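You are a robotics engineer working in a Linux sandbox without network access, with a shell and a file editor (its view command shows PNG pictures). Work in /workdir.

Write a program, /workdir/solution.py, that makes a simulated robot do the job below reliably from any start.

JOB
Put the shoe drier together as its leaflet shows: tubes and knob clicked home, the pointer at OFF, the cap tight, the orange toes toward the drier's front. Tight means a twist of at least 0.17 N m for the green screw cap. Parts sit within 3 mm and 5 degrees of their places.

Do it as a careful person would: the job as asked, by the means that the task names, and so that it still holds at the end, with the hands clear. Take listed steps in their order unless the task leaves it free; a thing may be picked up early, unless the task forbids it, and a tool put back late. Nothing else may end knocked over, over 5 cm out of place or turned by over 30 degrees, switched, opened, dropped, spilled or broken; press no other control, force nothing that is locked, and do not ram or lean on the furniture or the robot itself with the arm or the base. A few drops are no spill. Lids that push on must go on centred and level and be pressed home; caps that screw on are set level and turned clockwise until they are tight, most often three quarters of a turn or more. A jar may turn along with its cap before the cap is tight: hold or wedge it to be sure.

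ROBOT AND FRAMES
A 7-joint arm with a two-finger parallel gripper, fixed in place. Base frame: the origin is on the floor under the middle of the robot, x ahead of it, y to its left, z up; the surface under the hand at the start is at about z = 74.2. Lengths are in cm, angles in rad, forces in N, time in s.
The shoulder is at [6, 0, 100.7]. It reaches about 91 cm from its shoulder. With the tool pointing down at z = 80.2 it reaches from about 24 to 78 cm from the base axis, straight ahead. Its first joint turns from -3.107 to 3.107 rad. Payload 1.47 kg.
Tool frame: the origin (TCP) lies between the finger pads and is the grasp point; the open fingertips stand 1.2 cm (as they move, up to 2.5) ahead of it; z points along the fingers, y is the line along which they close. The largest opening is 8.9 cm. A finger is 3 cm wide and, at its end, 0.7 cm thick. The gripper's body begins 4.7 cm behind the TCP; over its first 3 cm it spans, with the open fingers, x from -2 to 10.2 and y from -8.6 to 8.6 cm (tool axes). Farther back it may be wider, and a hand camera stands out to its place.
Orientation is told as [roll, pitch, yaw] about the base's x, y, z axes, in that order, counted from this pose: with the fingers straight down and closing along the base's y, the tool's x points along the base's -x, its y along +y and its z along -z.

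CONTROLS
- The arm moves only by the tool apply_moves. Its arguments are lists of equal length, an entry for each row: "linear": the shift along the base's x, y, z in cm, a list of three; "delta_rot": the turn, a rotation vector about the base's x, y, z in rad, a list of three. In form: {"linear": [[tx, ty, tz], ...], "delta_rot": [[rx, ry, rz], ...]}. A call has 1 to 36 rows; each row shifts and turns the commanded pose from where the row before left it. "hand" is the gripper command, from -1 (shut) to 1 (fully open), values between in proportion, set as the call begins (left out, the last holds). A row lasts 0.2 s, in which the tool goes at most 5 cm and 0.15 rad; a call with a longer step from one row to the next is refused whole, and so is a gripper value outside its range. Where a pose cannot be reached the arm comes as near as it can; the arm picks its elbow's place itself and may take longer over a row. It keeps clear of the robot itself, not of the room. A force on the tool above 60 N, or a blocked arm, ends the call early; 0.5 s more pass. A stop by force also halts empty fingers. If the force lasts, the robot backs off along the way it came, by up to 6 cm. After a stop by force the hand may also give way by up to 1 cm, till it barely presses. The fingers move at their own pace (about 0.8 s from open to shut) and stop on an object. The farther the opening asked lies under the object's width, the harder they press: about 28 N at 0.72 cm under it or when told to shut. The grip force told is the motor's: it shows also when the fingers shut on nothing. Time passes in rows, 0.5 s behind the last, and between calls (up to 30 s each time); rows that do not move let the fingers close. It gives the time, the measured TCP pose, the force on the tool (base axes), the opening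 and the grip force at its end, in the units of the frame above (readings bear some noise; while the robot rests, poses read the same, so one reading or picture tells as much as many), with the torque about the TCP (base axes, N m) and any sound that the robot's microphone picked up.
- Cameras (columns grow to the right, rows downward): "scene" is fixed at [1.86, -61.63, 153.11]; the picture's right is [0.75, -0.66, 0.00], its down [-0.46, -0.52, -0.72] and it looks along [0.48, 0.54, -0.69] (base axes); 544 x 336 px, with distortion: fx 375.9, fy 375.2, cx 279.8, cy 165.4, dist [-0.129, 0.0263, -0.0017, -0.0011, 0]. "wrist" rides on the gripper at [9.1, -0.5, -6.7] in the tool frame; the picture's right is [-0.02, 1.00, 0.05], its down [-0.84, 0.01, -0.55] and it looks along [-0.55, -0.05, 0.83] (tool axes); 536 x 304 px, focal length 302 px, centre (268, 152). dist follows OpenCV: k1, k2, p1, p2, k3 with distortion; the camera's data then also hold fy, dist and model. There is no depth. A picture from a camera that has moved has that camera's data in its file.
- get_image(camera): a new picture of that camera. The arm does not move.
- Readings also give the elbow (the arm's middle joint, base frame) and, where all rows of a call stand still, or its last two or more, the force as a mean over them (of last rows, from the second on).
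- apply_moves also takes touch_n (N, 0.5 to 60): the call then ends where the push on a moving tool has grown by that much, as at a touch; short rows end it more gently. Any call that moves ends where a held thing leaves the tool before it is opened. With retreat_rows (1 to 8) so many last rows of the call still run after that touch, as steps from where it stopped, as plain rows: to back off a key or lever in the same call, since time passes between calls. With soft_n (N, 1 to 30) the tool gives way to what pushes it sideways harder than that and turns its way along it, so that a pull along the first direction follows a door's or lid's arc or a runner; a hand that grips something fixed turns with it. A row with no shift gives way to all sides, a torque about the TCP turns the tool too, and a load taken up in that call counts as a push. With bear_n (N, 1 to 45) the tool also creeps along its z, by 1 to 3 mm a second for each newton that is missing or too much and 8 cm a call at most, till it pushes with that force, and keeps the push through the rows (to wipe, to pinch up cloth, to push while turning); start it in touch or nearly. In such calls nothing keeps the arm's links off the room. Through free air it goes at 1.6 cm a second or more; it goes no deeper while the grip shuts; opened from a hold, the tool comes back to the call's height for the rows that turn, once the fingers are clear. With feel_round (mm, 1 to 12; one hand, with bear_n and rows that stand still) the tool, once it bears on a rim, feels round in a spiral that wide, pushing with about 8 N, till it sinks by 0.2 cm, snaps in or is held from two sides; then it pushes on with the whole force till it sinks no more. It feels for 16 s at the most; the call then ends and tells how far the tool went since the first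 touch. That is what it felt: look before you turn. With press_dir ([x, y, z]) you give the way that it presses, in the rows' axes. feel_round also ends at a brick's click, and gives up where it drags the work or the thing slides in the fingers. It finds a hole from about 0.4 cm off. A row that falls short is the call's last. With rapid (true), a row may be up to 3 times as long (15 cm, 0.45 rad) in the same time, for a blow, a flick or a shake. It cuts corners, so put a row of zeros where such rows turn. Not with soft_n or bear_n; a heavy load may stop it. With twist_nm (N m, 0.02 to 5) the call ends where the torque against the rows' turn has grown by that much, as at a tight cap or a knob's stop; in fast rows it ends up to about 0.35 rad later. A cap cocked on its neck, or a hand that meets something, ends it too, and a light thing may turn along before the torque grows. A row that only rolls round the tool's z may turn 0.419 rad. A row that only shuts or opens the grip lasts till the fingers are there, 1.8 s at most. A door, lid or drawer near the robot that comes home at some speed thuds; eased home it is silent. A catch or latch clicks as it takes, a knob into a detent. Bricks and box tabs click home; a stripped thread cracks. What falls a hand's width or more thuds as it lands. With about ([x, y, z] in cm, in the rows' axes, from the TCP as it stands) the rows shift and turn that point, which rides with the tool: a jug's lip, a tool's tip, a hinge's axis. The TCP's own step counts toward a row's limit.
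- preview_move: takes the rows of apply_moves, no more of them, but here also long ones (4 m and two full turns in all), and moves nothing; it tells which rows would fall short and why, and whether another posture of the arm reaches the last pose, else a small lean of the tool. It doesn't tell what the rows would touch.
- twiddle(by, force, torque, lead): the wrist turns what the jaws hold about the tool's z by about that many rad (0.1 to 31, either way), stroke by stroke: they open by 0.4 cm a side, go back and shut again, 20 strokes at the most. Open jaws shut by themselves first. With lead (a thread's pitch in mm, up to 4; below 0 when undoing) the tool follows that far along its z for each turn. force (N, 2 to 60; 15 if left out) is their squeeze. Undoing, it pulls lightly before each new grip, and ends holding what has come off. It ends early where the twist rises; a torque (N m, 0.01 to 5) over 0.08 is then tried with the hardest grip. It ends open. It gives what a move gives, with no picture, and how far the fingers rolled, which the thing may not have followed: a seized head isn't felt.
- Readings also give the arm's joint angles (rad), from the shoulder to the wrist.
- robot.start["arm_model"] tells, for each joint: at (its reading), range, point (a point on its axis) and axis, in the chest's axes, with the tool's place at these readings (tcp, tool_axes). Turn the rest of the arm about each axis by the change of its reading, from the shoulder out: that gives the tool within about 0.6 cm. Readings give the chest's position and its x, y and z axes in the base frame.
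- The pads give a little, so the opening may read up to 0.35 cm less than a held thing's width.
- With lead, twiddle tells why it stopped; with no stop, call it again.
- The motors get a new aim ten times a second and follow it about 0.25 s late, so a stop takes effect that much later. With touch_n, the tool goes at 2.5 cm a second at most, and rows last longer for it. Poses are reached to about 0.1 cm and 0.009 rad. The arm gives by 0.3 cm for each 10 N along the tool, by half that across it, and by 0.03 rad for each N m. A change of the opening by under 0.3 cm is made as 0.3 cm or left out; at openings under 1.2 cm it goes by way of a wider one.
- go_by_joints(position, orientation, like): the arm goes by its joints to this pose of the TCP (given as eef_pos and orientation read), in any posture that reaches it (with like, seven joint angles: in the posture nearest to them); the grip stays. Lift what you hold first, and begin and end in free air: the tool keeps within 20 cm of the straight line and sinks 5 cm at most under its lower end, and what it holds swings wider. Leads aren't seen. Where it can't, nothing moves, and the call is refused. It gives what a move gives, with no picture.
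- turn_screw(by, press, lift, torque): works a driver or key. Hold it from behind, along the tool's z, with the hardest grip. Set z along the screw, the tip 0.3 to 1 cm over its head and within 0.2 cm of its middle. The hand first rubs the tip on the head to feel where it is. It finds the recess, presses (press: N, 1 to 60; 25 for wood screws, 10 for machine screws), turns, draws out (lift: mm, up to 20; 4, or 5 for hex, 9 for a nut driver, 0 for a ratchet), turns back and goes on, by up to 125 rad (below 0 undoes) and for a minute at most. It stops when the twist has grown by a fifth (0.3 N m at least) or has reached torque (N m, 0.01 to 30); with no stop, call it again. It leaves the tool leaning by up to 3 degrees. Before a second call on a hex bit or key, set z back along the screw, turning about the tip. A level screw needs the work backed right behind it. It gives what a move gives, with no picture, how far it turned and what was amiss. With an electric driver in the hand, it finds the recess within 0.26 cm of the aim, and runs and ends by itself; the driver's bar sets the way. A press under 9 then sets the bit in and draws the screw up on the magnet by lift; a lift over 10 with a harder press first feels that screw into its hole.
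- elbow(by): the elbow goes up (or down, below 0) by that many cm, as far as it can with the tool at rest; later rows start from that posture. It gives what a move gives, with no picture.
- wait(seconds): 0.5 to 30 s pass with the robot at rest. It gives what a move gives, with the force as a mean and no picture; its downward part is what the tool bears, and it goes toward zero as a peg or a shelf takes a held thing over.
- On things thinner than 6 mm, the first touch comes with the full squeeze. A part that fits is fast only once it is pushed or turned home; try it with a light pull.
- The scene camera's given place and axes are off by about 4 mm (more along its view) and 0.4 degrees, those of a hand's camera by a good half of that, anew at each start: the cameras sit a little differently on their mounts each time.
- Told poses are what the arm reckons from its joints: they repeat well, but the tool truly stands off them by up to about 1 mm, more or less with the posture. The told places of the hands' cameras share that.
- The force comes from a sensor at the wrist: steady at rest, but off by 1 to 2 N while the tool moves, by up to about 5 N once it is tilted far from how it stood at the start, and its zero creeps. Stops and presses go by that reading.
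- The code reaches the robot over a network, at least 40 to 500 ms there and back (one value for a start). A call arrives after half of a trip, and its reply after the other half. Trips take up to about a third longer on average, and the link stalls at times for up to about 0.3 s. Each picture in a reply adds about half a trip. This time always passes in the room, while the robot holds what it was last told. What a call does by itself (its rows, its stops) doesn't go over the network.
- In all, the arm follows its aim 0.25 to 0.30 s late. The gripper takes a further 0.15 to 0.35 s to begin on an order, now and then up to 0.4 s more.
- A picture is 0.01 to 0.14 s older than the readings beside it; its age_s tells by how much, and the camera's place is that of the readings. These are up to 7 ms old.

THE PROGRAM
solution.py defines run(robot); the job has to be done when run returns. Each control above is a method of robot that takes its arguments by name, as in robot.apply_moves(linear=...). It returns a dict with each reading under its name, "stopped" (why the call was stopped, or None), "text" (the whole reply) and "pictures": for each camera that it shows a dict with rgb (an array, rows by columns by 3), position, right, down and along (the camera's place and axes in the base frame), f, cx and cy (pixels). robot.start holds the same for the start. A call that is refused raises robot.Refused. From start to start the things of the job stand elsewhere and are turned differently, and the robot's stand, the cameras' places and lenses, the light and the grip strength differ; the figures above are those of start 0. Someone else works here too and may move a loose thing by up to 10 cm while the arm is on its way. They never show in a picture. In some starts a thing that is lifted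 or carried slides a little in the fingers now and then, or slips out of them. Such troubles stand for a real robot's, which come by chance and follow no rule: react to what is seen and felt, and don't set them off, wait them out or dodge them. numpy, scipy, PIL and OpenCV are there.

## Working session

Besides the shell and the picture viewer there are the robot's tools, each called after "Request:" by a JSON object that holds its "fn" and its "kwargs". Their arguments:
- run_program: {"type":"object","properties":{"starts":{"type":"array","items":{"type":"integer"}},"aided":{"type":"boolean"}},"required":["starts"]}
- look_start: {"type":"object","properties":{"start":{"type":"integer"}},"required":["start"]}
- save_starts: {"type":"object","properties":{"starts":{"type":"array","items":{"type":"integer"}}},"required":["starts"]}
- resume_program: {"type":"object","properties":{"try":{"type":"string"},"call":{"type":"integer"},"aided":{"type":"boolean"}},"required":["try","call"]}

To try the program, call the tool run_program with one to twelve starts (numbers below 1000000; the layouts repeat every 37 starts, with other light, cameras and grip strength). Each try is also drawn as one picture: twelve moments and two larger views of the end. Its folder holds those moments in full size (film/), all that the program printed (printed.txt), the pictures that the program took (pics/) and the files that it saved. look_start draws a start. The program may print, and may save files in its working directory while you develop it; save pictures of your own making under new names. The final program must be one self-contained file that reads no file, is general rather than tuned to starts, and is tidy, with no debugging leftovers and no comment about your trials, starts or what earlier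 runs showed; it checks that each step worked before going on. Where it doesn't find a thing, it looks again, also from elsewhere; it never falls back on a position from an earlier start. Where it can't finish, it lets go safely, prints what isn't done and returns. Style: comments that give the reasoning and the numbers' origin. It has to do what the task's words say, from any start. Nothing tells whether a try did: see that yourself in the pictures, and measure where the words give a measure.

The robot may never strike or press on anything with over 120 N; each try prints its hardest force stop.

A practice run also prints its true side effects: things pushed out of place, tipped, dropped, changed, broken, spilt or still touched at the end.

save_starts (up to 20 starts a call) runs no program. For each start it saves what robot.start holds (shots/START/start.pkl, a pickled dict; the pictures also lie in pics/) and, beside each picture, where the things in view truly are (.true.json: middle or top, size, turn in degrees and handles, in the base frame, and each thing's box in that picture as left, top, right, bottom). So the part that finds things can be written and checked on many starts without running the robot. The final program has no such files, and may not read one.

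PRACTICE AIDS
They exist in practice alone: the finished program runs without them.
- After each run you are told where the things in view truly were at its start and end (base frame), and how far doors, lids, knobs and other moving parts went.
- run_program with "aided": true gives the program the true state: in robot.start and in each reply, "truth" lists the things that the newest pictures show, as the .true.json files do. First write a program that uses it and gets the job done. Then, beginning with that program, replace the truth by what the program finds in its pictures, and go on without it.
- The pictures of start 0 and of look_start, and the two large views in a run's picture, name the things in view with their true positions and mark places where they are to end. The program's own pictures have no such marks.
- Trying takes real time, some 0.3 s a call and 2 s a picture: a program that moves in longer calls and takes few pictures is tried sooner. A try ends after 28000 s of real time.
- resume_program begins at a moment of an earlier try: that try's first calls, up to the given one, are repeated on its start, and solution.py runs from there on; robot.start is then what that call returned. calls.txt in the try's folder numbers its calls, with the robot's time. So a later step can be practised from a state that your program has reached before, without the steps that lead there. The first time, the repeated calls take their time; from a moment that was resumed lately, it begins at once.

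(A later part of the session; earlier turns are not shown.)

```bash
cd /workdir && cat src/70_bench.py src/80_grasps.py
```

```text
# ---------------------------------------------------------------------------------------------
# What is known about the table, and moving about over it
# ---------------------------------------------------------------------------------------------

Part = namedtuple("Part", "kind pose")
FINE, COARSE = Grid((-30, -100), (105, 100), 0.5), Grid((-30, -100), (105, 100), 1.0)
SURE, LIKELY = 0.75, 0.62  # scores: true parts reach 0.7 to 0.95, look-alikes stay under 0.6
ROOMY = 2.0                # cm; more clearance than this is not asked for
CLUTTER_BERTH = 1.5        # cm; the skyline can be this much too slim
LINK_RADIUS = 6.0


class Bench:
    """The base, the parts and the things in the way."""

    def __init__(self, base, scale):
        self.base, self.scale = base, scale
        self.table = base.t[2] - BASE_HEIGHT * scale
        self.insert_top = self.table + INSERT_TOP * scale
        self.body = Solid(BASE_SECTIONS, scale)
        self.kinds = {name: Kind(name, scale) for name in SECTIONS}
        # What shows of a part on an insert: knob and cap lie on its top, the others stand in pockets.
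        self.packed = {name: Kind(name, scale, 0 if name in ("knob", "cap") else INSERT_TOP - POCKET_FLOOR)
                       for name in SECTIONS}
        self.loose = []   # Parts, in the room's frame
        self.fitted = []  # Parts, in the base's frame: the light base may shift with them
        self.inserts = self.mat = np.zeros(FINE.x.shape, np.uint8)
        self.clutter = np.zeros((0, 3))

    def parts(self, but=None):
        """All the parts, in the room's frame."""
        return ([part for part in self.loose if part is not but]
                + [Part(part.kind, self.base @ part.pose) for part in self.fitted if part is not but])

    def floor(self, point):
        """The height of what lies under a point."""
        if (np.abs(self.base.local(point)[:2]) < np.array(BASE_HALF) * self.scale).all():
            return self.base.t[2]
        return self.insert_top if FINE.value(self.inserts, point) else self.table

    def refit_base(self, views, covers=(), reaches=(6, 4, 2, 1.5)):
        fit = fit_pose(self.base, views, base_matcher(self.scale, self.parts() + list(covers)), reaches,
                       (0.5, 0.5, 0, 0, 0, 0.03))
        if fit.support < 0.6 or fit.count < 25:
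            return False
        self.base = fit.pose
        return True

    def sight(self, name, spot, views, fallen):
        """The best Sighting of this kind of part near a spot."""
        kind, floor = self.kinds[name], self.floor(spot)
        covers = self.parts() + ([(self.body, self.base)] if floor < self.base.t[2] else [])
        found = [examine(self.packed[name] if floor == self.insert_top else kind, spot, views, [floor], False, covers)]
        if fallen:
            found.append(examine(kind, spot, views, [floor], True, covers))
        return max(found, key=lambda s: s.score)._replace(kind=kind)

    def find_parts(self, views, names, upset):
        """Finds the loose parts anew. Those in `upset`, and those not plainly upright, may have fallen."""
        self.inserts = cardboard_plan(views, FINE, self.insert_top)
        self.loose, sightings = [], []
        for name in sorted(set(names)):
            for fallen in [True] if name in upset else [False, True]:
                heights = self.table + self.scale * np.array([1.0, 2.8, 5.6, 7.2] if fallen else [2.8, 5.6])
                found = [self.sight(name, spot, views, fallen)
                         for spot in colour_spots(views, COLOUR[name], FINE, heights, 24)]
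                if sum(s.score > SURE for s in apart(found, self.parts(), names)) >= names.count(name):
                    break
            sightings += found
        self.loose = [Part(s.kind, s.pose) for s in apart(sightings, self.parts(), names)]

    def map_clutter(self, views):
        tops = skyline(views, COARSE, self.table, self.parts() + [(self.body, self.base)])
        tops[np.hypot(COARSE.x - SHOULDER[0], COARSE.y) > 102] = 0  # beyond the hand's farthest corner
        heights = np.arange(1, TALLEST, 2.0)
        solid = heights[:, None, None] <= tops
        shell = solid & ~ndimage.binary_erosion(solid, border_value=1) & (np.indices(solid.shape).sum(0) % 2 == 0)
        level, row, column = np.nonzero(shell)
        self.clutter = np.c_[COARSE.x[row, column], COARSE.y[row, column], self.table + heights[level]]
        self.mat = np.uint8(colour_plan(views, "mat", FINE, self.table)[0] > 0.5)

    def obstacles(self, but=None):
        top = self.scale * np.array([(x, y, 0) for x in range(-11, 12) for y in range(-6, 7)])
        cells = self.inserts[::3, ::3] > 0
        inserts = np.c_[FINE.x[::3, ::3][cells], FINE.y[::3, ::3][cells], np.full(cells.sum(), self.insert_top)]
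        known = [self.base(np.r_[top, self.body.skin[::2]]), inserts]
        return Obstacles(np.concatenate(known + [pose(kind.skin) for kind, pose in self.parts(but)]), self.clutter)


def apart(sightings, placed, names):
    """The best sightings that overlap neither each other nor the placed parts, as many as `names` lists."""
    chosen = []
    for sighting in sorted(sightings, key=lambda s: -s.score):
        score, kind, pose = sighting
        if score < LIKELY or sum(s.kind is kind for s in chosen) >= names.count(kind.name):
            continue
        core = pose(kind.middle + 0.5 * (kind.skin - kind.middle))
        if all((box_distance(other.pose.local(core), other.kind.box) < 0).mean() < 0.15 for other in placed + chosen):
            chosen.append(sighting)
    return chosen


class Obstacles:
    """Points on everything that the arm must not touch."""

    def __init__(self, known, clutter):
        self.points = np.r_[known, clutter]
        self.berth = np.r_[np.zeros(len(known)), np.full(len(clutter), CLUTTER_BERTH)]

    def clearance(self, joints, opening, held=None):
        """The least gap (ROOMY at most) to the hand, the forearm and a Part held in the tool's frame."""
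        tool, elbow, wrist = forward(joints)
        gaps = [ROOMY]
        bodies = [(tool, np.r_[finger_boxes(opening), BODY_BOXES])]
        for pose, boxes in bodies + ([(tool @ held.pose, held.kind.box)] if held else []):
            local, pad = pose.local(self.points), ROOMY + CLUTTER_BERTH
            near = ((local > boxes[:, 0].min(0) - pad) & (local < boxes[:, 1].max(0) + pad)).all(1)
            gaps.append((box_distance(local[near], boxes) - self.berth[near]).min(initial=ROOMY))
        high = self.points[:, 2] > min(elbow[2], wrist[2]) - LINK_RADIUS - ROOMY - CLUTTER_BERTH
        to_forearm = segment_distance(self.points[high], elbow, wrist) - LINK_RADIUS - self.berth[high]
        return min(*gaps, to_forearm.min(initial=ROOMY))

    def corridor(self, poses, opening):
        """For a straight run through these poses: a cost, and the joints at the first; None if it is barred."""
        options = []
        for swing in SWINGS:
            postures = list(itertools.takewhile(lambda q: q is not None, (posture(pose, swing) for pose in poses)))
            if len(postures) == len(poses) and np.ptp(postures, axis=0).max() < 1:
                gap = min(self.clearance(joints, opening) for joints in postures)
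                if gap > 0.1:
                    options.append((2 * abs(swing) + 2 * max(0.0, 1.2 - gap), postures[0]))
                break
        return options[0] if options else None

    def route(self, start, goal, opening, held):
        """The lowest clear way between two (pose, joints): straight on, or up, across and down."""
        ends = [(pose.t, self.clearance(joints, opening, held)) for pose, joints in (start, goal)]
        level = max(start[0].t[2], goal[0].t[2])
        best = (-math.inf, None)
        for z in [0.0, *np.arange(level, 128, 4)]:
            hoisted = [within_reach(pose.raised(z - pose.t[2])) for pose, _ in (start, goal) if pose.t[2] < z - 1]
            if None in hoisted:
                continue
            stops, spare = [start, *hoisted, goal], 0.0
            for (_, a), (_, b) in zip(stops, stops[1:]):
                # Roughly every 2 cm of the hand's way: lever arms of the joints, in cm.
                count = 3 + int(np.abs(b - a) @ [60, 50, 50, 40, 25, 25, 12] / 2.5)
                for joints in np.linspace(a, b, count)[1:]:
                    if spare > best[0]:
                        place = forward(joints)[0].t
                        wanted = min(ROOMY, *(gap + 0.2 * norm((place - end)[:2]) for end, gap in ends)) - 0.2
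                        spare = min(spare, self.clearance(joints, opening, held) - wanted)
            if spare > best[0]:
                best = (spare, stops[1:])
            if spare >= 0:
                break
        if best[0] < -ROOMY - 0.5:
            raise Trouble("there is no clear way for the hand")
        return best[1]


# ---------------------------------------------------------------------------------------------
# The leaflet's steps, and choosing grasps for them
# ---------------------------------------------------------------------------------------------

# Heights of the part's foot over the base's top: where it first meets its seat, and when it is home.
Step = namedtuple("Step", "name place mouth home")
SOCKET_DEPTH = 2.4


def nozzle_step(name, place, tube):
    top = SECTIONS[tube][-1][0] - SOCKET_DEPTH
    return Step(name, place, top, top - SPIGOT)


STEPS = ([Step("cedar", NECK, NECK_HEIGHT, -1.45), Step("filter", SLOT, 0, -4.0),
          Step("knob", SHAFT, SHAFT_HEIGHT, 0.08), Step("cap", NECK, NECK_HEIGHT, 0)]
         + [Step("short tube", place, 0, -SOCKET_DEPTH) for place in FRONT_SOCKETS]
         + [Step("long tube", place, 0, -SOCKET_DEPTH) for place in BACK_SOCKETS]
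         + [nozzle_step("blue nozzle", place, "short tube") for place in FRONT_SOCKETS]
         + [nozzle_step("orange nozzle", place, "long tube") for place in BACK_SOCKETS])

# Ways to hold each part, the best first: the axis along which the fingers close, the y and z of the
# point that lies between the pads, and how far the fingertips reach past that point.
GRIPS = {
    "cedar": [("any", 0, 3.1, 0.6), ("any", 0, 2.2, 1.0)],
    "filter": [("x", 0, 5.4, 0.8), ("y", 0, 5.4, 0.8), ("y", 0, 3.2, 1.2)],
    "knob": [("any", 0, 1.05, 0.6)],
    "cap": [("any", 0, 1.8, 0.8)],
    "short tube": [("y", 0, 5.8, 1.4), ("x", 0, 5.8, 1.4)],
    "long tube": [("y", 0, 10.8, 1.4), ("x", 0, 10.8, 1.4)],
    "blue nozzle": [("y", 0, 5.2, 1.6), ("x", 0, 5.2, 1.6)],
    "orange nozzle": [("x", -1.0, 5.8, 1.6), ("y", 0, 1.3, 0.8)],
}
# Under this height on the part the fingers would meet the base, the neck or the tube when it is home.
LOWEST_FINGER = {"cedar": 2.45, "filter": 4.3, "knob": 0.4, "cap": 0.6, "short tube": 2.9, "long tube": 2.9,
                 "blue nozzle": 0.3, "orange nozzle": 0.3}
HOVER = 0.7   # cm between a part and its seat for the last look
PLAY = 1.8    # cm by which the fingers open wider than the part

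# `hold` is the tool's pose in the part's frame; `back` is the way along the fingers that frees the part.
Grasp = namedtuple("Grasp", "cost hold lean width opening back")
Plan = namedtuple("Plan", "cost part grasp pick_joints goal")


def fingertips(hold, width):
    return hold(box_corners(finger_boxes(width)[[0, 4]]))


def grasps(part, scale, floor):
    """The ways to take a part as it lies on its floor, the simplest first."""
    kind, pose = part
    fallen = pose.tilt > 0.3
    found = []
    for rank, (axis, y, z, past) in enumerate(GRIPS[kind.name]):
        level = math.atan2(pose.R[2, 1], pose.R[2, 0]) if abs(pose.R[2, 2]) < 0.9 else 0.0
        yaws = {"y": [0, math.pi], "x": [math.pi / 2, -math.pi / 2], "any": level + np.radians(range(0, 360, 30))}
        pads = [(0, past * scale), (0.8, 0.6), (-0.8, 0.6), (1.2, 0.3), (-1.2, 0.3)]
        for yaw, lean in itertools.product(yaws[axis], np.radians(np.arange(-180, 180, 7.5))):
            axes = rot_z(yaw) @ rot_y(lean) @ TOOL_DOWN
            slant = math.acos(min(1.0, -(pose.R @ axes)[2, 2]))
            if slant > 1.1 or abs((pose.R @ axes)[2, 1]) > 0.35:
                continue
            for order, (aside, depth) in enumerate(pads):
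                tips = Pose(axes, scale * np.array([0, y, z]) + axes @ [aside, 0, depth])
                skin = tips.local(kind.skin)
                between = skin[(np.abs(skin[:, 0]) < 1.5) & (skin[:, 2] < 0.05)]
                if len(between) < 4:
                    continue
                width = 2 * np.abs(between[between[:, 2] > -3.8, 1]).max(initial=0.5)
                opening = min(FULL_OPENING, 2 * np.abs(between[:, 1]).max() + PLAY)
                hold = tips.backed(tip_ahead(width))
                low = (pose @ hold)(box_corners(np.r_[finger_boxes(width), finger_boxes(opening), BODY_BOXES]))[:, 2]
                if low.min() > floor + 0.12 and box_distance(hold.local(kind.skin), BODY_BOXES).min() > 0.3:
                    cost = 2 * rank + 1.5 * ((order + 1) // 2) + (slant if fallen else 4 * slant)
                    found.append(Grasp(cost, hold, lean, width, opening, 1.2 - between[:, 2].min()))
    return sorted(found, key=lambda grasp: grasp.cost)


def choose(options, obstacles, part, goals, joints):
    """The cheapest Plan whose grasp is free at the part and at one of the goals, or None.

    goals(grasp) gives (cost, pose of the part, height from which it comes down).
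    """
    best = None
    for grasp in options:
        if best and grasp.cost > best.cost:
            break
        targets = goals(grasp)
        tool = part.pose @ grasp.hold
        pick = targets and obstacles.corridor([tool.backed(grasp.back + 1), tool, tool.raised(3)], grasp.opening)
        for extra, goal, drop in targets if pick else ():
            cost = grasp.cost + pick[0] + extra + 0.1 * abs(pick[1][6] - joints[6])
            tool = goal @ grasp.hold
            if best and cost > best.cost:
                continue
            place = obstacles.corridor([tool.raised(drop), tool, tool.backed(grasp.back)], grasp.width + 0.9)
            if place:
                cost += place[0] + 0.1 * abs(pick[1][6] - place[1][6])
                if best is None or cost < best.cost:
                    best = Plan(cost, part, grasp, pick[1], goal)
    return best
```

```bash
cd /workdir && cat src/90_job.py; cat dv.py t6.py mont.py
```

```text
# ---------------------------------------------------------------------------------------------
# The job
# ---------------------------------------------------------------------------------------------

SURVEY_HEIGHT = 122.0  # of the camera; the fingertips then pass 6 cm over the tallest thing
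# Rings of the survey: the camera's distance from the shoulder, its outward pitch, and azimuths (degrees).
RINGS = [(72, 0.0, (-50, -30, -10, 10, 30, 50)), (56, 0.0, (56, 28, 0, -28, -56)), (43, -0.15, (-52, -18, 18, 52))]
WIDER_RINGS = [(64, 0.1, (-80, -60, -40, -20, 0, 20, 40, 60, 80)), (48, -0.1, (75, 45, 15, -15, -45, -75))]
TIGHT = 0.28  # N m; the job asks for 0.17, and the wrist's reading is off by some 0.05


class Job:
    def __init__(self, robot):
        self.robot, self.arm = robot, Arm(robot)
        self.bench = None
        self.todo = list(STEPS)
        self.held = None    # a Part, in the tool's frame
        self.grasp = None
        self.upset = set()  # kinds of which one may have fallen

    # ----- Looking round -----

    def survey(self, heading, rings=RINGS):
        """Overlapping pictures from above, over a sector round the heading."""
        arm = self.arm
        mount = arm.eye.tool.inverse() @ arm.eye.told
        pitch = math.atan2(-mount.R[0, 2], mount.R[2, 2])
        side = 1 if azimuth(arm.tool.t) < heading else -1
        views = []
        for distance, outward, angles in rings:
            for angle in heading + side * np.radians(angles):
                axes = rot_z(angle + math.pi) @ rot_y(pitch + outward) @ TOOL_DOWN
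                views += self.view_from(Pose(axes, polar(distance, angle, SURVEY_HEIGHT) - axes @ mount.t))
        return views

    def view_from(self, tool):
        """A list with the picture from this high pose or from near it; empty if there is no such posture."""
        stop = within_reach(tool)
        if stop is None:
            return []
        if self.arm.tool.t[2] < 107:
            self.arm.swing(*within_reach(self.arm.aim.raised(110 - self.arm.aim.t[2])))
        self.arm.swing(*stop)
        return [self.arm.look()]

    def circle(self, point, turns=(-2.3, -0.8, 0.8, 2.3)):
        """Pictures of a place from all sides."""
        views = []
        for turn in turns:
            axes = rot_z(azimuth(point) + math.pi + turn) @ TOOL_DOWN
            views += self.view_from(Pose(axes, np.r_[point[:2], 108] + 6 * axes[:, 0]))
        return views

    def find_base(self):
        """Finds the base, and on it the kit's scale and the hand camera's errors. Gives the views taken."""
        scales, yaws = (0.94, 1.0, 1.06), np.radians(np.arange(0, 360, 6))
        scene = View(self.robot.get_image(camera="scene")["pictures"]["scene"], Lens())
        guess = spot_base(scene, Grid((15, -75), (85, 75), 0.5), 80, [1.0], yaws)[1].t
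        views = []
        for heading, rings in ((azimuth(guess), RINGS), (0.0, WIDER_RINGS)):
            views += self.survey(heading, rings)
            spotted = []
            for view in sorted(views, key=lambda v: norm(v.camera.t - guess)):
                middle = view.on_level(view.centre[None], 80)[0]
                spotted.append((*spot_base(view, Grid(middle - 36, middle + 36, 0.4), 80, scales, yaws), view))
                if spotted[-1][0] > 0.45 and len(spotted) > 1:
                    break
            _, pose, scale, view = max(spotted, key=lambda s: s[0])
            freedom = (2, 2, 2, 0, 0, 0.1)
            fit = fit_pose(pose, [view], base_matcher(scale), (8, 5, 3), freedom)
            views += self.circle(fit.pose.t)
            showing = [v for v in views if v.shows(v.project(fit.pose(BASE_RIMS[0] * scale))).mean() > 0.6] or [view]
            for reaches in ((12, 10, 8, 6, 4, 3), (6, 4, 3, 2), (2, 1.5, 1.5)):
                fit = fit_pose(fit.pose, showing, base_matcher(scale), reaches, freedom, calibrate=True)
                scale *= fit.growth
            if fit.support > 0.8:
                balance(views, fit.pose, scale)
                self.bench = Bench(fit.pose, scale)
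                return views
            self.arm.lens.error[:] = 0
            for view in views:
                view.correct()
        raise Trouble("the drier's base is not to be seen")

    def take_stock(self, views):
        """Finds the loose parts and the clutter; looks from more places if a part is missing."""
        bench, names = self.bench, [step.name for step in self.todo]
        bench.find_parts(views, names, self.upset)
        if len(bench.loose) < len(names):
            views = views + self.survey(azimuth(bench.base.t), WIDER_RINGS)
            bench.find_parts(views, names, self.upset)
        bench.map_clutter(views)

    # ----- Fetching a part -----

    def travel(self, goal, joints=None):
        arm = self.arm
        joints = any_posture(goal) if joints is None else joints
        if joints is None:
            raise Trouble("the place is out of reach")
        for stop in self.bench.obstacles().route((arm.aim, arm.joints), (goal, joints), arm.opening, self.held):
            arm.swing(*stop)

    def seat(self, step, height):
        """The pose, in the base's frame, of the step's part with its foot at this height."""
        return Pose(np.eye(3), self.bench.scale * np.r_[step.place, height])

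    def plan_fitting(self, step, part):
        bench, kind = self.bench, part.kind
        home = bench.base @ self.seat(step, step.home)
        drop = (step.mouth - step.home) * bench.scale + HOVER
        turns = [0] if not kind.two_way else range(0, 360, 30 if kind.round else 180)
        rims = bench.base(BASE_RIMS[0][::8] * bench.scale)

        def goals(grasp):
            if (abs(grasp.lean) > (0.01 if kind.round else 0.8)
                    or fingertips(grasp.hold, grasp.width)[:, 2].min() < LOWEST_FINGER[kind.name] * bench.scale):
                return []
            found = []
            for goal in (home.turned(turn * UP, home.t) for turn in np.radians(turns)):
                over = goal.raised(drop)
                if self.arm.would_see(over @ grasp.hold, over.t):
                    seen = np.mean([self.arm.would_see(over @ grasp.hold, point) for point in rims])
                    found.append((3 * max(0.0, 0.7 - seen), goal, drop))
            return found

        options = grasps(part, bench.scale, bench.floor(part.pose(kind.middle)))
        return choose(options, bench.obstacles(but=part), part, goals, self.arm.joints)

    def refit_loose(self, part, views):
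        """The part's pose from a close look, or None if it is no longer there."""
        bench, (kind, pose) = self.bench, part
        packed = pose.tilt < 0.01 and bench.floor(pose.t) == bench.insert_top
        covers = bench.parts(but=part)
        score, _, pose = settle(bench.packed[kind.name] if packed else kind, pose, views,
                                (0.3, 0.3, 0, 0, 0, 0.05), covers, (8, 5, 3, 2, 1.5))
        note("refit", kind.name, score, pose.t - part.pose.t)
        if score < 0.5 or norm(pose.t - part.pose.t) > 0.7:
            return None
        if kind.round and pose.tilt < 0.3:
            pose = Pose(rot_z(pointer_yaw(kind, pose, views) if kind.name == "knob" else part.pose.yaw), pose.t)
        return pose

    def pick(self, plan):
        arm, bench, (kind, _), grasp = self.arm, self.bench, plan.part, plan.grasp
        self.travel((plan.part.pose @ grasp.hold).backed(grasp.back + 1), plan.pick_joints)
        arm.open(grasp.opening)
        pose = self.refit_loose(plan.part, [arm.look()])
        if pose is None:
            raise Trouble(f"the {kind.name} is no longer where it was seen")
        tool = pose @ grasp.hold
        arm.glide(tool.backed(grasp.back))
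        arm.glide(tool, step=0.5, touch_n=6)
        arm.shut()
        bench.loose = [part for part in bench.loose if part is not plan.part]
        self.held, self.grasp = Part(kind, arm.tool.inverse() @ pose), grasp
        note("grip", arm.opening, grasp.width)
        if abs(arm.opening - grasp.width) > 0.5:
            raise Trouble(f"the fingers did not close on the {kind.name} as planned")
        arm.glide(tool.raised(3), step=1.0)

    # ----- Fitting it -----

    def refit_held(self, views):
        """Measures how the part sits between the fingers; it may have slid or swivelled on the pads."""
        kind, tool = self.held.kind, views[-1].tool
        fit = fit_pose(tool @ self.held.pose, views[-1:], part_matcher(kind), (12, 8, 5, 3, 2, 1.5),
                       (0.2, 0.1, 0.03, 0.02, 0.03, 0.03 * (not kind.round)), tool.backed(-1))
        new = tool.inverse() @ fit.pose
        note("held", fit.support, fit.count, new.t - self.held.pose.t, rot_vector(new.R @ self.held.pose.R.T), fit.spread)
        if fit.support < 0.4:
            raise Trouble(f"the {kind.name} is not seen in the fingers")
        self.held = Part(kind, new)

    def line_up(self, step, goal):
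        """Brings the held part just over its seat, by pictures that show the two together."""
        arm, bench = self.arm, self.bench
        turn = Pose(bench.base.R.T @ goal.R, np.zeros(3))

        def wanted():
            return (bench.base @ self.seat(step, step.mouth) @ turn).raised(HOVER) @ self.held.pose.inverse()

        high = wanted().raised(2.5)
        self.travel(high if any_posture(high) is not None else wanted())
        for look in range(4):
            view = arm.look()
            self.refit_held([view])
            before = bench.base
            ok = bench.refit_base([view], [(self.held.kind, arm.tool @ self.held.pose)])
            miss = norm(wanted()(self.held.pose.t) - arm.tool(self.held.pose.t))
            note("base", ok, bench.base.t - before.t, bench.base.yaw - before.yaw, "miss", miss)
            if look and miss < 0.03:
                break
            arm.glide(wanted() @ arm.tool.inverse() @ arm.aim, step=1.0, still=1)

    def foot_height(self):
        return ((self.arm.tool @ self.held.pose).t[2] - self.bench.base.t[2]) / self.bench.scale

    def insert(self, step):
        arm, scale = self.arm, self.bench.scale
        arm.move(arm.aim.raised(-(self.foot_height() - step.home) * scale - 1.5), step=0.25, touch_n=5)
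        note("down", self.foot_height(), step.mouth, step.home)
        if self.foot_height() > step.mouth - 0.2:
            arm.bear(10, 6, feel_round=2.5)
            note("feel", self.foot_height())
        if "tube" in step.name or step.name == "knob":
            for force in (15, 30, 45):
                clicks = arm.clicks
                arm.bear(force, 8)
                note("bear", force, self.foot_height(), arm.clicks - clicks)
                if arm.clicks > clicks:
                    break
        elif step.name == "cap":
            self.screw()
        else:
            arm.bear(12, 6)
            note("bear", self.foot_height())
        arm.bear(1, 5)

    def screw(self):
        arm = self.arm
        axis = (arm.tool @ self.held.pose).t
        width = arm.opening
        for stroke in range(8):
            room = 1.7 - arm.joints[6]
            if room > 0.3:
                arm.bear(12, 4)
                stopped = arm.move(arm.aim.turned(-min(room, 3.1) * UP, axis), pivot=axis, bear_n=12, twist_nm=TIGHT)
                note("stroke", self.foot_height(), stopped)
                if stopped:
                    break
                arm.bear(1, 4)
            arm.open(width + 0.9)
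            arm.move(arm.aim.turned(min(3.1, arm.joints[6] + 1.5) * UP, axis), pivot=axis)
            arm.shut()

    def let_go(self):
        arm = self.arm
        part = Part(self.held.kind, arm.tool @ self.held.pose)
        arm.open(arm.opening + 0.9)
        self.held = None
        arm.glide(arm.aim.backed(self.grasp.back), step=1.0)
        return part

    def install(self, step):
        bench = self.bench
        parts = [part for part in bench.loose if part.kind.name == step.name]
        if not parts:
            raise Trouble(f"no {step.name} is to be seen")
        plans = [plan for plan in (self.plan_fitting(step, part) for part in parts) if plan]
        if not plans:
            raise Trouble(f"no way to take the {step.name}")
        plan = min(plans, key=lambda p: p.cost)
        note("PLAN", step.name, plan.cost, plan.grasp.cost, np.degrees(plan.grasp.lean))
        self.pick(plan)
        self.line_up(step, plan.goal)
        self.insert(step)
        kind, pose = self.let_go()
        bench.fitted.append(Part(kind, Pose(rot_z(round((bench.base.inverse() @ plan.goal).yaw / math.pi) * math.pi),
                                            self.seat(step, step.home).t)))
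        self.arm.open(6)
        view = self.arm.look()
        before = bench.base
        note("after", bench.refit_base([view]), bench.base.t - before.t, bench.base.yaw - before.yaw)

    def work(self):
        views = self.find_base()
        self.take_stock(views)
        bench = self.bench
        bench.loose = [Part(k, Pose(rot_z(pointer_yaw(k, p, views)), p.t)) if k.name == "knob" else Part(k, p)
                       for k, p in bench.loose]
        note("found", len(bench.loose), bench.scale)
        while self.todo:
            try:
                self.install(self.todo[0])
            except Trouble as trouble:
                print(self.todo[0].name, trouble)
                note("TROUBLE", trouble)
                if self.held:
                    self.let_go()
            self.todo.pop(0)


def note(*words):
    pass


def run(robot):
    Job(robot).work()
from prog import *
import pickle,glob,time,json,sys
from mont import mont
np.set_printoptions(precision=3,suppress=True,linewidth=200)
def overlay(v,pts,size=440,pad=15,txt='',cols=((0,255,255),(255,0,255),(0,255,0))):
    if not isinstance(pts,list): pts=[pts]
    U=[v.project(p) for p in pts]; u=np.concatenate(U).clip(0,[535,303]); lo=np.maximum(u.min(0).astype(int)-pad,0); hi=u.max(0).astype(int)+pad
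    im=v.raw[lo[1]:hi[1],lo[0]:hi[0],::-1]; z=size/max(im.shape)
    im=cv2.resize(im,None,fx=z,fy=z,interpolation=cv2.INTER_CUBIC)
    for u,c in zip(U,cols):
        for q in (u-lo+.5)*z-.5: cv2.circle(im,(int(q[0]*16),int(q[1]*16)),12,c,-1,cv2.LINE_AA,4)
    cv2.putText(im,txt,(3,14),0,.5,(0,0,255),1)
    return im
def load(f):
    L=pickle.load(open(f,'rb')); lens=Lens(); e,R,t,k=pickle.load(open(f[:-7]+'cal.pkl','rb')); lens.error=e
    V=[View(p,lens,tool_pose(r),r['gripper_width']) for _,p,r,_ in L]
    balance(V,Pose(R,t),k)
    T={}
    for l in L:
        for x in l[3]: T[x['name'],tuple(x['centre'])]=x
    return V,lens,Pose(R,t),k,list(T.values())
NAMES={'cedar scent block':'cedar','air filter':'filter','black timer knob':'knob','green screw cap':'cap','short air tube':'short tube','long air tube':'long tube','blue glove nozzle':'blue nozzle','orange shoe nozzle':'orange nozzle'}
def truepose(t,k):
    R=rot_z(np.radians(t['yaw'])); c=np.r_[t['centre'][:2],t['foot_top_z'][0]]
    if 'orange' in t['name']: c+=R@[0,1.25*k,0]
    return Pose(R,c)
class Rec: pass
def loadrun(d):
    L=pickle.load(open(f'runs/{d}/log.pkl','rb')); lens=Lens(); e=[l['lens'] for l in L if l['lens']][-1]; lens.error,lens.gain=e; out=[]
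    k=[l['base'][2] for l in L if l['base']][-1]; K={n:Kind(n,k) for n in SECTIONS}
    for i,l in enumerate(L):
        r=Rec(); p=dict(l['pic']); p['rgb']=cv2.imdecode(p['rgb'],1); r.i=i; r.n=l['n']; r.k=k; r.K=K; r.reading=l['reading']; r.truth=l['truth']
        r.v=View(p,Lens()) if p['rgb'].shape[0]==336 else View(p,lens,tool_pose(l['reading']),l['reading']['gripper_width'])
        r.held=l['held'] and Part(K[l['held'][0]],Pose(*l['held'][1:])); r.base=l['base'] and Pose(*l['base'][:2]); r.parts=[Part(K[n],Pose(R,t)) for n,R,t in l['parts'] or []]
        out.append(r)
    return out
from dv import *
R=loadrun(sys.argv[1]); ims=[]
for a,r,b in zip(R,R[1:],R[2:]):
    if r.held and not a.held and b.held:
        kd=r.held.kind; P=b.v.tool@r.held.pose
        ims.append(overlay(b.v,[P(kd.outline(b.v,P,150)[0])],440,30,kd.name))
mont(ims,'v/a.png',4)
import sys, cv2, numpy as np
def mont(files, out, cols=2, scale=1.0):
    ims=[cv2.imread(f) if isinstance(f,str) else f for f in files]
    ims=[cv2.resize(i,None,fx=scale,fy=scale,interpolation=cv2.INTER_CUBIC) for i in ims]
    h=max(i.shape[0] for i in ims); w=max(i.shape[1] for i in ims)
    rows=(len(ims)+cols-1)//cols
    M=np.zeros((rows*h,cols*w,3),np.uint8)
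    for k,i in enumerate(ims):
        if i.ndim==2: i=cv2.cvtColor(i,cv2.COLOR_GRAY2BGR)
        M[k//cols*h:k//cols*h+i.shape[0],k%cols*w:k%cols*w+i.shape[1]]=i
    cv2.imwrite(out,M)
if __name__=='__main__':
    mont(sys.argv[4:],sys.argv[1],int(sys.argv[2]),float(sys.argv[3]))
```

```bash
cd /workdir && python t6.py 008_start21 && ls runs && cat runs/008_start21/trace.txt | cut -c1-230 | sed -n 40,175p
```

```text
002_start1
004_start9
005_start9
006_start9
007_start0
007_start13
007_start19
007_start2
007_start21
007_start24
007_start3
007_start34
007_start4
007_start5
007_start6
007_start8
008_start13
008_start2
008_start21
008_start24
  40 go_by {} t=55.8 p=[50.42, 7.06, 108.01] o=[0.004, 0.0, -0.782] F=[-0.2, 0.0, -0.1] mF=None T=[-0.01, -0.03, -0.01] w=8.89 j7=-2.208 ez=130.39  
  41 look[20]
# found 12 1.003
# PLAN cedar 0.213 0.000 0.000
  42 go_by {} t=70.6 p=[61.53, 26.31, 107.97] o=[0.0, -0.003, -0.41] F=[-0.2, -0.3, -0.1] mF=None T=[0.04, -0.03, 0.0] w=8.89 j7=-2.271 ez=122.59  
  43 go_by {} t=73.1 p=[70.66, 30.53, 81.47] o=[0.002, 0.005, -0.412] F=[-0.2, -0.2, 0.1] mF=None T=[0.03, -0.03, -0.01] w=8.89 j7=-2.288 ez=107.9  
  44 apply {'hand': -0.01755627968657747} t=75.8 p=[70.62, 30.56, 81.47] o=[0.002, 0.0, -0.412] F=[-0.4, 0.1, 0.2] mF=[-0.17, -0.09, 0.04] T=[-0.02, -0.05, -0.01] w=4.33 j7=-2.286 ez=108.31  
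  45 look[21]
# refit cedar 0.912 [0.009 0.044 0.   ]
  46 apply {} t=77.4 p=[70.65, 30.57, 80.45] o=[0.002, 0.0, -0.412] F=[-0.1, 0.0, 0.1] mF=None T=[0.0, -0.01, -0.01] w=4.33 j7=-2.285 ez=107.9  
  47 apply {'touch_n': 6} t=79.3 p=[70.68, 30.57, 78.13] o=[0.002, 0.0, -0.412] F=[-0.1, 0.1, 0.3] mF=None T=[-0.02, -0.02, -0.01] w=4.33 j7=-2.285 ez=107.19  
  48 apply {'hand': -1.0} t=81.0 p=[70.67, 30.57, 78.15] o=[0.002, 0.0, -0.412] F=[-0.1, -0.2, -0.1] mF=[-0.17, -0.1, 0.11] T=[0.02, -0.01, 0.0] w=2.61 j7=-2.285 ez=107.19  
# grip 2.610 2.572
  49 apply {} t=82.5 p=[70.65, 30.58, 81.1] o=[0.002, 0.0, -0.412] F=[0.0, 0.0, -0.6] mF=None T=[0.0, -0.01, -0.01] w=2.61 j7=-2.283 ez=108.08  
  50 go_by {} t=84.2 p=[67.04, 28.81, 96.12] o=[0.002, 0.0, -0.412] F=[-0.1, 0.0, -0.3] mF=None T=[0.0, -0.01, -0.01] w=2.61 j7=-2.278 ez=116.9  
  51 go_by {} t=86.7 p=[50.34, 0.24, 96.11] o=[0.002, -0.004, -0.733] F=[-0.6, 0.0, -0.1] mF=None T=[0.0, -0.08, -0.01] w=2.61 j7=-2.396 ez=130.29  
  52 go_by {} t=88.2 p=[50.34, 0.29, 88.15] o=[0.002, -0.003, -0.731] F=[-0.1, 0.2, 0.0] mF=None T=[-0.02, -0.02, 0.0] w=2.57 j7=-2.403 ez=129.89  
  53 look[22]
# held 0.577 41 [ 0.145 -0.103  0.033] [ 0.007 -0.066 -0.   ] [0.059 0.038 0.028 0.012 0.021 0.   ]
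# base True [-0.016 -0.025  0.   ] 0.002 miss 2.454
  54 apply {} t=90.6 p=[50.74, -0.09, 85.72] o=[0.012, 0.072, -0.729] F=[0.4, 0.0, 0.1] mF=None T=[-0.01, 0.05, -0.01] w=2.57 j7=-2.496 ez=129.2  
  55 look[23]
# held 0.726 53 [0.06  0.013 0.014] [ 0.001 -0.019  0.   ] [0.049 0.038 0.028 0.012 0.014 0.   ]
# base True [-0.015  0.002  0.   ] -0.000 miss 0.053
  56 apply {} t=92.4 p=[50.79, -0.14, 85.67] o=[0.007, 0.082, -0.731] F=[-0.2, 0.1, 0.1] mF=None T=[-0.03, -0.02, -0.01] w=2.57 j7=-2.501 ez=129.19  
  57 look[24]
# held 0.814 57 [-0.07   0.059  0.006] [-0.004 -0.01  -0.   ] [0.047 0.036 0.028 0.011 0.014 0.   ]
# base True [0.002 0.004 0.   ] 0.000 miss 0.061
  58 apply {} t=94.2 p=[50.81, -0.15, 85.68] o=[0.004, 0.093, -0.731] F=[-0.2, 0.2, 0.1] mF=None T=[-0.03, -0.03, 0.0] w=2.57 j7=-2.506 ez=129.09  
  59 look[25]
# held 0.855 59 [0.038 0.006 0.003] [-0.     0.001 -0.   ] [0.048 0.039 0.028 0.012 0.013 0.   ]
# base True [-0.009 -0.012  0.   ] -0.000 miss 0.046
  60 apply {} t=96.1 p=[50.78, -0.23, 85.7] o=[0.004, 0.093, -0.731] F=[-0.2, 0.2, 0.1] mF=None T=[-0.03, -0.02, -0.01] w=2.57 j7=-2.508 ez=129.09  
  61 apply {'touch_n': 5} t=97.7 p=[50.77, -0.19, 85.39] o=[0.004, 0.093, -0.731] F=[-0.5, 0.1, 0.3] mF=None T=[0.01, 0.0, 0.0] w=2.57 j7=-2.508 ez=129.09 stopped in row 4: the force on the tool changed by as much as was asked; th
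# down 1.206 0.800 -1.450
  62 apply {'bear_n': 10, 'feel_round': 2.5} t=102.3 p=[50.5, -0.02, 83.17] o=[0.019, 0.1, -0.731] F=[0.3, 0.6, 0.4] mF=[-1.94, 1.21, 5.38] T=[0.04, -0.04, 0.0] w=2.57 j7=-2.538 ez=128.69 stopped in row 6: it sank and bears again,
# feel -1.002
  63 apply {'bear_n': 12} t=104.4 p=[50.58, 0.05, 83.1] o=[0.021, 0.1, -0.729] F=[-5.8, 2.0, 12.9] mF=[-5.2, 1.41, 11.19] T=[-0.01, 0.1, -0.01] w=2.57 j7=-2.538 ez=128.71  
# bear -1.072
  64 apply {'bear_n': 1} t=106.3 p=[50.52, -0.01, 83.08] o=[0.019, 0.101, -0.729] F=[-0.8, 1.4, 0.4] mF=[-0.94, 1.29, 2.16] T=[0.03, -0.04, -0.01] w=2.57 j7=-2.539 ez=128.71  
  65 apply {'hand': -0.22022471910112373} t=107.8 p=[50.55, -0.01, 83.08] o=[0.019, 0.101, -0.729] F=[-0.2, -0.2, 0.1] mF=[-0.37, 0.36, 0.24] T=[0.02, -0.04, -0.01] w=3.47 j7=-2.539 ez=128.71  
  66 apply {} t=109.3 p=[50.65, -0.16, 85.38] o=[0.019, 0.101, -0.729] F=[-0.1, -0.3, -0.3] mF=None T=[0.05, 0.0, -0.01] w=3.47 j7=-2.531 ez=129.09  
  67 apply {'hand': 0.348314606741573} t=110.8 p=[50.66, -0.15, 85.37] o=[0.019, 0.101, -0.729] F=[-0.3, 0.0, -0.2] mF=[-0.07, 0.01, -0.12] T=[0.0, -0.04, -0.01] w=5.97 j7=-2.531 ez=129.09  
  68 look[26]
# after True [-0.004  0.011  0.   ] 0.000
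# PLAN filter 1.405 0.000 0.000
  69 go_by {} t=112.6 p=[50.72, -0.24, 89.36] o=[0.021, 0.1, -0.729] F=[-0.4, -0.4, 0.0] mF=None T=[0.05, -0.06, -0.01] w=5.97 j7=-2.513 ez=129.6  
  70 go_by {} t=115.4 p=[37.24, 29.83, 89.33] o=[0.003, -0.002, 0.419] F=[-0.3, -0.1, -0.1] mF=None T=[0.0, -0.05, -0.01] w=5.97 j7=-2.813 ez=130.11  
  71 go_by {} t=117.6 p=[37.19, 29.97, 84.67] o=[0.003, -0.002, 0.419] F=[0.0, -0.1, -0.1] mF=None T=[0.02, 0.0, -0.01] w=5.97 j7=-2.798 ez=129.63  
  72 apply {'hand': -0.3610867505282175} t=119.1 p=[37.2, 29.97, 84.67] o=[0.003, -0.002, 0.419] F=[-0.1, -0.1, -0.1] mF=[-0.2, -0.06, 0.01] T=[0.02, -0.01, -0.01] w=2.89 j7=-2.798 ez=129.63  
  73 look[27]
# refit filter 0.831 [-0.027 -0.109  0.   ]
  74 apply {} t=120.7 p=[37.18, 29.8, 83.69] o=[-0.002, 0.003, 0.41] F=[-0.1, -0.2, 0.0] mF=None T=[0.03, 0.0, -0.01] w=2.89 j7=-2.784 ez=129.5  
  75 apply {'touch_n': 6} t=122.8 p=[37.16, 29.84, 80.96] o=[-0.002, 0.003, 0.41] F=[-0.2, 0.2, 0.2] mF=None T=[-0.03, -0.02, 0.0] w=2.89 j7=-2.78 ez=129.01  
  76 apply {'hand': -1.0} t=124.7 p=[37.15, 29.83, 80.97] o=[-0.002, 0.003, 0.41] F=[-0.2, 0.1, 0.0] mF=[-0.12, 0.13, 0.12] T=[0.01, -0.02, -0.01] w=1.21 j7=-2.78 ez=129.01  
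# grip 1.210 1.043
  77 apply {} t=126.2 p=[37.17, 29.84, 84.01] o=[-0.002, 0.003, 0.41] F=[-0.2, -0.1, -0.4] mF=None T=[0.02, -0.03, 0.0] w=1.21 j7=-2.784 ez=129.47  
  78 go_by {} t=127.8 p=[37.23, 29.84, 93.49] o=[-0.002, 0.003, 0.41] F=[-0.1, -0.1, -0.3] mF=None T=[0.0, -0.01, -0.02] w=1.21 j7=-2.794 ez=130.3  
  79 go_by {} t=130.7 p=[54.62, 6.79, 93.44] o=[-0.002, 0.005, -1.775] F=[-0.1, 0.0, -0.1] mF=None T=[-0.01, -0.02, -0.01] w=1.21 j7=-1.236 ez=129.3  
  80 go_by {} t=131.9 p=[54.61, 6.8, 89.38] o=[-0.001, 0.002, -1.782] F=[-0.2, 0.3, -0.3] mF=None T=[-0.04, -0.01, -0.01] w=1.21 j7=-1.223 ez=128.88  
  81 look[28]
# held 1.000 33 [-0.168  0.009 -0.01 ] [-0.005 -0.003 -0.004] [0.068 0.056 0.028 0.008 0.015 0.025]
# base True [0.06  0.074 0.   ] -0.001 miss 2.454
  82 apply {} t=134.1 p=[54.75, 6.95, 87.03] o=[-0.011, 0.012, -1.782] F=[-0.3, 0.2, -0.3] mF=None T=[-0.03, -0.04, 0.0] w=1.21 j7=-1.236 ez=128.42  
  83 look[29]
# held 0.727 24 [-0.161  0.009 -0.012] [0.001 0.001 0.001] [0.076 0.057 0.029 0.009 0.028 0.026]
# base True [-0.016 -0.018  0.   ] 0.000 miss 0.153
  84 apply {} t=135.9 p=[54.69, 7.1, 86.93] o=[-0.002, 0.002, -1.782] F=[-0.1, -0.1, -0.3] mF=None T=[0.01, -0.01, -0.01] w=1.21 j7=-1.216 ez=128.42  
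  85 look[30]
# held 0.719 23 [-0.017 -0.005 -0.006] [-0.     0.004 -0.001] [0.08  0.057 0.029 0.01  0.027 0.026]
# base True [0.011 0.01  0.   ] -0.000 miss 0.090
  86 apply {} t=137.7 p=[54.84, 7.15, 86.91] o=[-0.004, 0.002, -1.782] F=[-0.3, 0.2, -0.4] mF=None T=[-0.04, -0.05, -0.01] w=1.21 j7=-1.216 ez=128.41  
  87 look[31]
# held 0.742 23 [-0.002 -0.017 -0.007] [ 0.001  0.008 -0.002] [0.082 0.057 0.028 0.012 0.019 0.026]
# base True [-0.008 -0.016  0.   ] -0.000 miss 0.071
  88 apply {} t=139.5 p=[54.75, 7.22, 86.93] o=[-0.004, -0.007, -1.782] F=[-0.1, 0.0, -0.4] mF=None T=[-0.01, 0.0, -0.01] w=1.21 j7=-1.206 ez=128.41  
  89 apply {'touch_n': 5} t=141.5 p=[54.79, 7.2, 86.22] o=[-0.004, -0.007, -1.782] F=[-0.5, -0.1, 0.6] mF=None T=[-0.02, -0.03, -0.01] w=1.21 j7=-1.206 ez=128.2 stopped in row 6: the force on the tool changed by as much as was ask
# down 0.011 0 -4.000
  90 apply {'bear_n': 10, 'feel_round': 2.5} t=149.7 p=[54.69, 6.85, 82.14] o=[0.002, 0.0, -1.771] F=[0.2, 0.4, 0.3] mF=[-0.62, -0.15, 5.19] T=[0.0, -0.02, 0.01] w=1.21 j7=-1.227 ez=127.4 stopped in row 6: it sank and bears again,
# feel -4.060
  91 apply {'bear_n': 12} t=151.8 p=[54.73, 6.85, 82.13] o=[0.002, 0.0, -1.777] F=[-6.0, -0.3, 11.9] mF=[-5.6, -0.43, 11.34] T=[-0.01, 0.17, -0.1] w=1.21 j7=-1.223 ez=127.39  
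# bear -4.070
  92 apply {'bear_n': 1} t=153.7 p=[54.7, 6.86, 82.14] o=[0.002, 0.0, -1.773] F=[-0.8, 0.4, 0.1] mF=[-1.21, 0.2, 1.79] T=[-0.03, 0.01, -0.02] w=1.21 j7=-1.225 ez=127.41  
  93 apply {'hand': -0.5258426966292136} t=155.2 p=[54.7, 6.86, 82.14] o=[0.002, 0.0, -1.773] F=[-0.2, 0.1, 0.2] mF=[-0.3, 0.16, 0.07] T=[-0.02, -0.02, -0.01] w=2.11 j7=-1.225 ez=127.41  
  94 apply {} t=156.7 p=[54.75, 6.81, 84.78] o=[0.002, 0.0, -1.773] F=[-0.1, 0.3, 0.1] mF=None T=[-0.05, -0.02, -0.01] w=2.11 j7=-1.227 ez=128.0  
  95 apply {'hand': 0.348314606741573} t=158.4 p=[54.75, 6.84, 84.74] o=[0.002, 0.0, -1.773] F=[-0.1, 0.3, -0.3] mF=[-0.16, 0.18, -0.13] T=[-0.05, -0.01, 0.0] w=6.01 j7=-1.225 ez=128.0  
  96 look[32]
# after True [-0.003  0.018 -0.   ] 0.000
# PLAN knob 2.494 0.000 0.000
  97 go_by {} t=160.4 p=[54.7, 6.9, 88.9] o=[0.004, 0.002, -1.773] F=[-0.1, 0.2, -0.2] mF=None T=[-0.02, -0.02, -0.01] w=6.01 j7=-1.225 ez=128.8  
  98 go_by {} t=163.2 p=[42.61, 21.42, 88.85] o=[-0.002, 0.0, -2.164] F=[0.0, 0.1, -0.2] mF=None T=[-0.02, -0.01, -0.01] w=6.01 j7=-0.459 ez=130.2  
  99 go_by {} t=164.6 p=[42.63, 21.38, 81.54] o=[-0.002, 0.0, -2.164] F=[0.0, 0.2, 0.0] mF=None T=[-0.04, -0.01, 0.0] w=6.01 j7=-0.449 ez=129.3  
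  100 apply {'hand': 0.086169174938455} t=166.1 p=[42.61, 21.38, 81.53] o=[-0.002, 0.0, -2.164] F=[-0.1, 0.3, -0.2] mF=[-0.13, 0.22, -0.06] T=[-0.06, -0.02, 0.0] w=4.8 j7=-0.449 ez=129.3  
  101 look[33]
# refit knob 0.835 [-0.005  0.074  0.   ]
  102 apply {} t=167.7 p=[42.67, 21.4, 80.57] o=[-0.002, -0.002, -2.164] F=[-0.3, 0.2, -0.1] mF=None T=[-0.03, -0.03, -0.01] w=4.8 j7=-0.447 ez=129.0  
  103 apply {'touch_n': 6} t=169.8 p=[42.63, 21.46, 78.03] o=[-0.002, 0.0, -2.164] F=[-0.2, 0.1, 0.1] mF=None T=[-0.02, -0.02, -0.01] w=4.8 j7=-0.443 ez=128.41  
  104 apply {'hand': -1.0} t=171.7 p=[42.62, 21.46, 78.05] o=[-0.002, 0.0, -2.161] F=[-0.1, 0.2, 0.1] mF=[-0.13, 0.11, 0.12] T=[-0.03, 0.0, -0.01] w=3.12 j7=-0.447 ez=128.41  
# grip 3.120 3.033
  105 apply {} t=173.2 p=[42.6, 21.46, 81.07] o=[-0.002, 0.0, -2.161] F=[-0.1, 0.2, -0.1] mF=None T=[-0.04, -0.02, -0.02] w=3.12 j7=-0.45 ez=129.21  
  106 go_by {} t=175.3 p=[42.54, 21.48, 86.37] o=[-0.002, 0.0, -2.161] F=[0.3, 0.4, -0.4] mF=None T=[-0.06, 0.04, 0.0] w=3.12 j7=-0.45 ez=130.01  
  107 go_by {} t=177.1 p=[56.06, -0.97, 86.36] o=[-0.003, 0.002, -2.3] F=[0.1, 0.5, -0.1] mF=None T=[-0.08, 0.01, -0.01] w=3.12 j7=-0.866 ez=127.97  
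  108 look[34]
# held 1.000 69 [ 0.063 -0.08   0.01 ] [ 0.002 -0.003 -0.   ] [0.027 0.027 0.025 0.017 0.019 0.   ]
# base True [ 0.027 -0.048  0.   ] -0.000 miss 2.468
  109 apply {} t=179.4 p=[56.07, -0.93, 83.88] o=[0.002, 0.003, -2.299] F=[-0.2, 0.3, -0.2] mF=None T=[-0.05, -0.03, -0.01] w=3.12 j7=-0.862 ez=127.5  
  110 look[35]
# held 0.986 68 [-0.063  0.051 -0.   ] [-0.004 -0.001  0.   ] [0.027 0.027 0.024 0.018 0.019 0.   ]
# base True [-0.025  0.003  0.   ] 0.000 miss 0.025
  111 apply {'touch_n': 5} t=182.7 p=[56.1, -0.91, 82.26] o=[0.002, 0.003, -2.299] F=[-0.3, 0.2, 0.7] mF=None T=[-0.03, 0.0, -0.01] w=3.12 j7=-0.862 ez=127.11 stopped in row 10: the force on the tool changed by as much as was aske
# down 0.169 1.100 0.080
  112 apply {'bear_n': 15} t=185.1 p=[56.14, -0.89, 82.15] o=[0.005, 0.005, -2.3] F=[-6.6, 0.0, 15.3] mF=[-5.99, -0.1, 13.69] T=[-0.02, 0.14, -0.01] w=3.12 j7=-0.862 ez=127.11  
# bear 15 0.059 0
  113 apply {'bear_n': 30} t=186.8 p=[56.16, -0.83, 81.68] o=[0.002, 0.004, -2.295] F=[0.5, 0.2, 1.0] mF=[-8.25, 0.69, 19.13] T=[-0.02, 0.0, 0.01] w=3.12 j7=-0.866 ez=126.9 stopped in row 5: the force on the tool passed its limit 
# bear 30 -0.409 0
  114 apply {'bear_n': 45} t=188.2 p=[56.18, -0.82, 81.68] o=[-0.002, 0.002, -2.295] F=[-0.1, 0.4, 0.9] mF=[-7.5, 0.95, 11.63] T=[-0.02, 0.03, 0.02] w=3.12 j7=-0.866 ez=126.9 stopped in row 4: the force on the tool passed its limi
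# bear 45 -0.409 0
  115 apply {'bear_n': 1} t=190.1 p=[56.18, -0.82, 81.68] o=[0.0, 0.002, -2.295] F=[0.2, 0.3, 0.5] mF=[-0.22, 0.38, 1.19] T=[-0.03, 0.0, 0.03] w=3.12 j7=-0.866 ez=126.9  ['stops so far: 2, the hardest at 60 N']
  116 apply {'hand': -0.09662921348314601} t=191.6 p=[56.17, -0.82, 81.67] o=[-0.002, 0.002, -2.295] F=[0.0, 0.3, 0.0] mF=[0.03, 0.31, 0.17] T=[-0.05, 0.0, -0.01] w=4.02 j7=-0.866 ez=126.9  ['stops so far: 2, the hardest at 60 N']
  117 apply {} t=193.1 p=[56.29, -0.88, 84.24] o=[0.0, 0.003, -2.295] F=[-0.2, 0.2, -0.2] mF=None T=[-0.04, -0.02, -0.01] w=4.02 j7=-0.867 ez=127.49  ['stops so far: 2, the hardest at 60 N']
  118 apply {'hand': 0.348314606741573} t=194.8 p=[56.19, -0.84, 84.21] o=[0.0, 0.002, -2.295] F=[-0.2, 0.2, -0.2] mF=[-0.17, 0.29, -0.07] T=[-0.04, -0.02, -0.01] w=6.01 j7=-0.866 ez=127.6  ['stops so far: 2, the hardest at 60 N']
  119 look[36]
# after True [ 0.032 -0.017  0.   ] -0.001
# PLAN cap 0.250 0.000 0.000
  120 go_by {} t=197.2 p=[56.14, -0.81, 92.24] o=[0.002, 0.003, -2.295] F=[-0.7, 0.1, 0.6] mF=None T=[0.0, -0.09, -0.02] w=6.01 j7=-0.864 ez=128.9  ['stops so far: 2, the hardest at 60 N']
  121 go_by {} t=199.9 p=[41.45, -31.01, 92.2] o=[-0.002, 0.0, 2.937] F=[-0.1, 0.5, 0.0] mF=None T=[-0.07, 0.0, -0.01] w=6.01 j7=-0.518 ez=129.71  ['stops so far: 2, the hardest at 60 N']
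  122 go_by {} t=202.1 p=[41.36, -31.03, 82.58] o=[-0.002, 0.0, 2.937] F=[-0.1, 0.4, 0.3] mF=None T=[-0.06, 0.0, -0.01] w=6.01 j7=-0.529 ez=128.19  ['stops so far: 2, the hardest at 60 N']
  123 apply {'hand': 0.36160774102020543} t=203.2 p=[41.33, -31.08, 82.55] o=[-0.002, 0.0, 2.937] F=[-0.3, 0.2, 0.2] mF=[-0.27, 0.33, 0.13] T=[-0.03, -0.04, -0.01] w=6.01 j7=-0.531 ez=128.2  ['stops so far: 2, the hardest at 60 N'
  124 look[37]
# refit cap 0.958 [-0.034  0.098  0.   ]
  125 apply {} t=204.8 p=[41.3, -30.97, 81.51] o=[-0.002, 0.0, 2.937] F=[-0.2, 0.2, 0.1] mF=None T=[-0.02, -0.02, -0.01] w=6.01 j7=-0.531 ez=127.99  ['stops so far: 2, the hardest at 60 N']
  126 apply {'touch_n': 6} t=207.1 p=[41.31, -30.99, 78.48] o=[-0.002, 0.0, 2.937] F=[-0.3, 0.4, 0.1] mF=None T=[-0.06, -0.03, 0.0] w=6.01 j7=-0.536 ez=127.1  ['stops so far: 2, the hardest at 60 N']
  127 apply {'hand': -1.0} t=209.3 p=[41.31, -31.0, 78.51] o=[-0.002, 0.0, 2.937] F=[0.1, 0.4, 0.0] mF=[-0.23, 0.3, 0.19] T=[-0.05, 0.02, -0.01] w=4.33 j7=-0.536 ez=127.09  ['stops so far: 2, the hardest at 60 N']
# grip 4.330 4.259
  128 apply {} t=210.8 p=[41.29, -31.0, 81.5] o=[-0.002, 0.0, 2.937] F=[-0.4, 0.4, -0.1] mF=None T=[-0.05, -0.06, -0.01] w=4.33 j7=-0.531 ez=128.01  ['stops so far: 2, the hardest at 60 N']
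  129 go_by {} t=212.1 p=[41.36, -30.99, 86.6] o=[-0.002, 0.0, 2.937] F=[0.0, 0.1, 0.0] mF=None T=[-0.02, 0.01, -0.01] w=4.33 j7=-0.525 ez=129.01  ['stops so far: 2, the hardest at 60 N']
```

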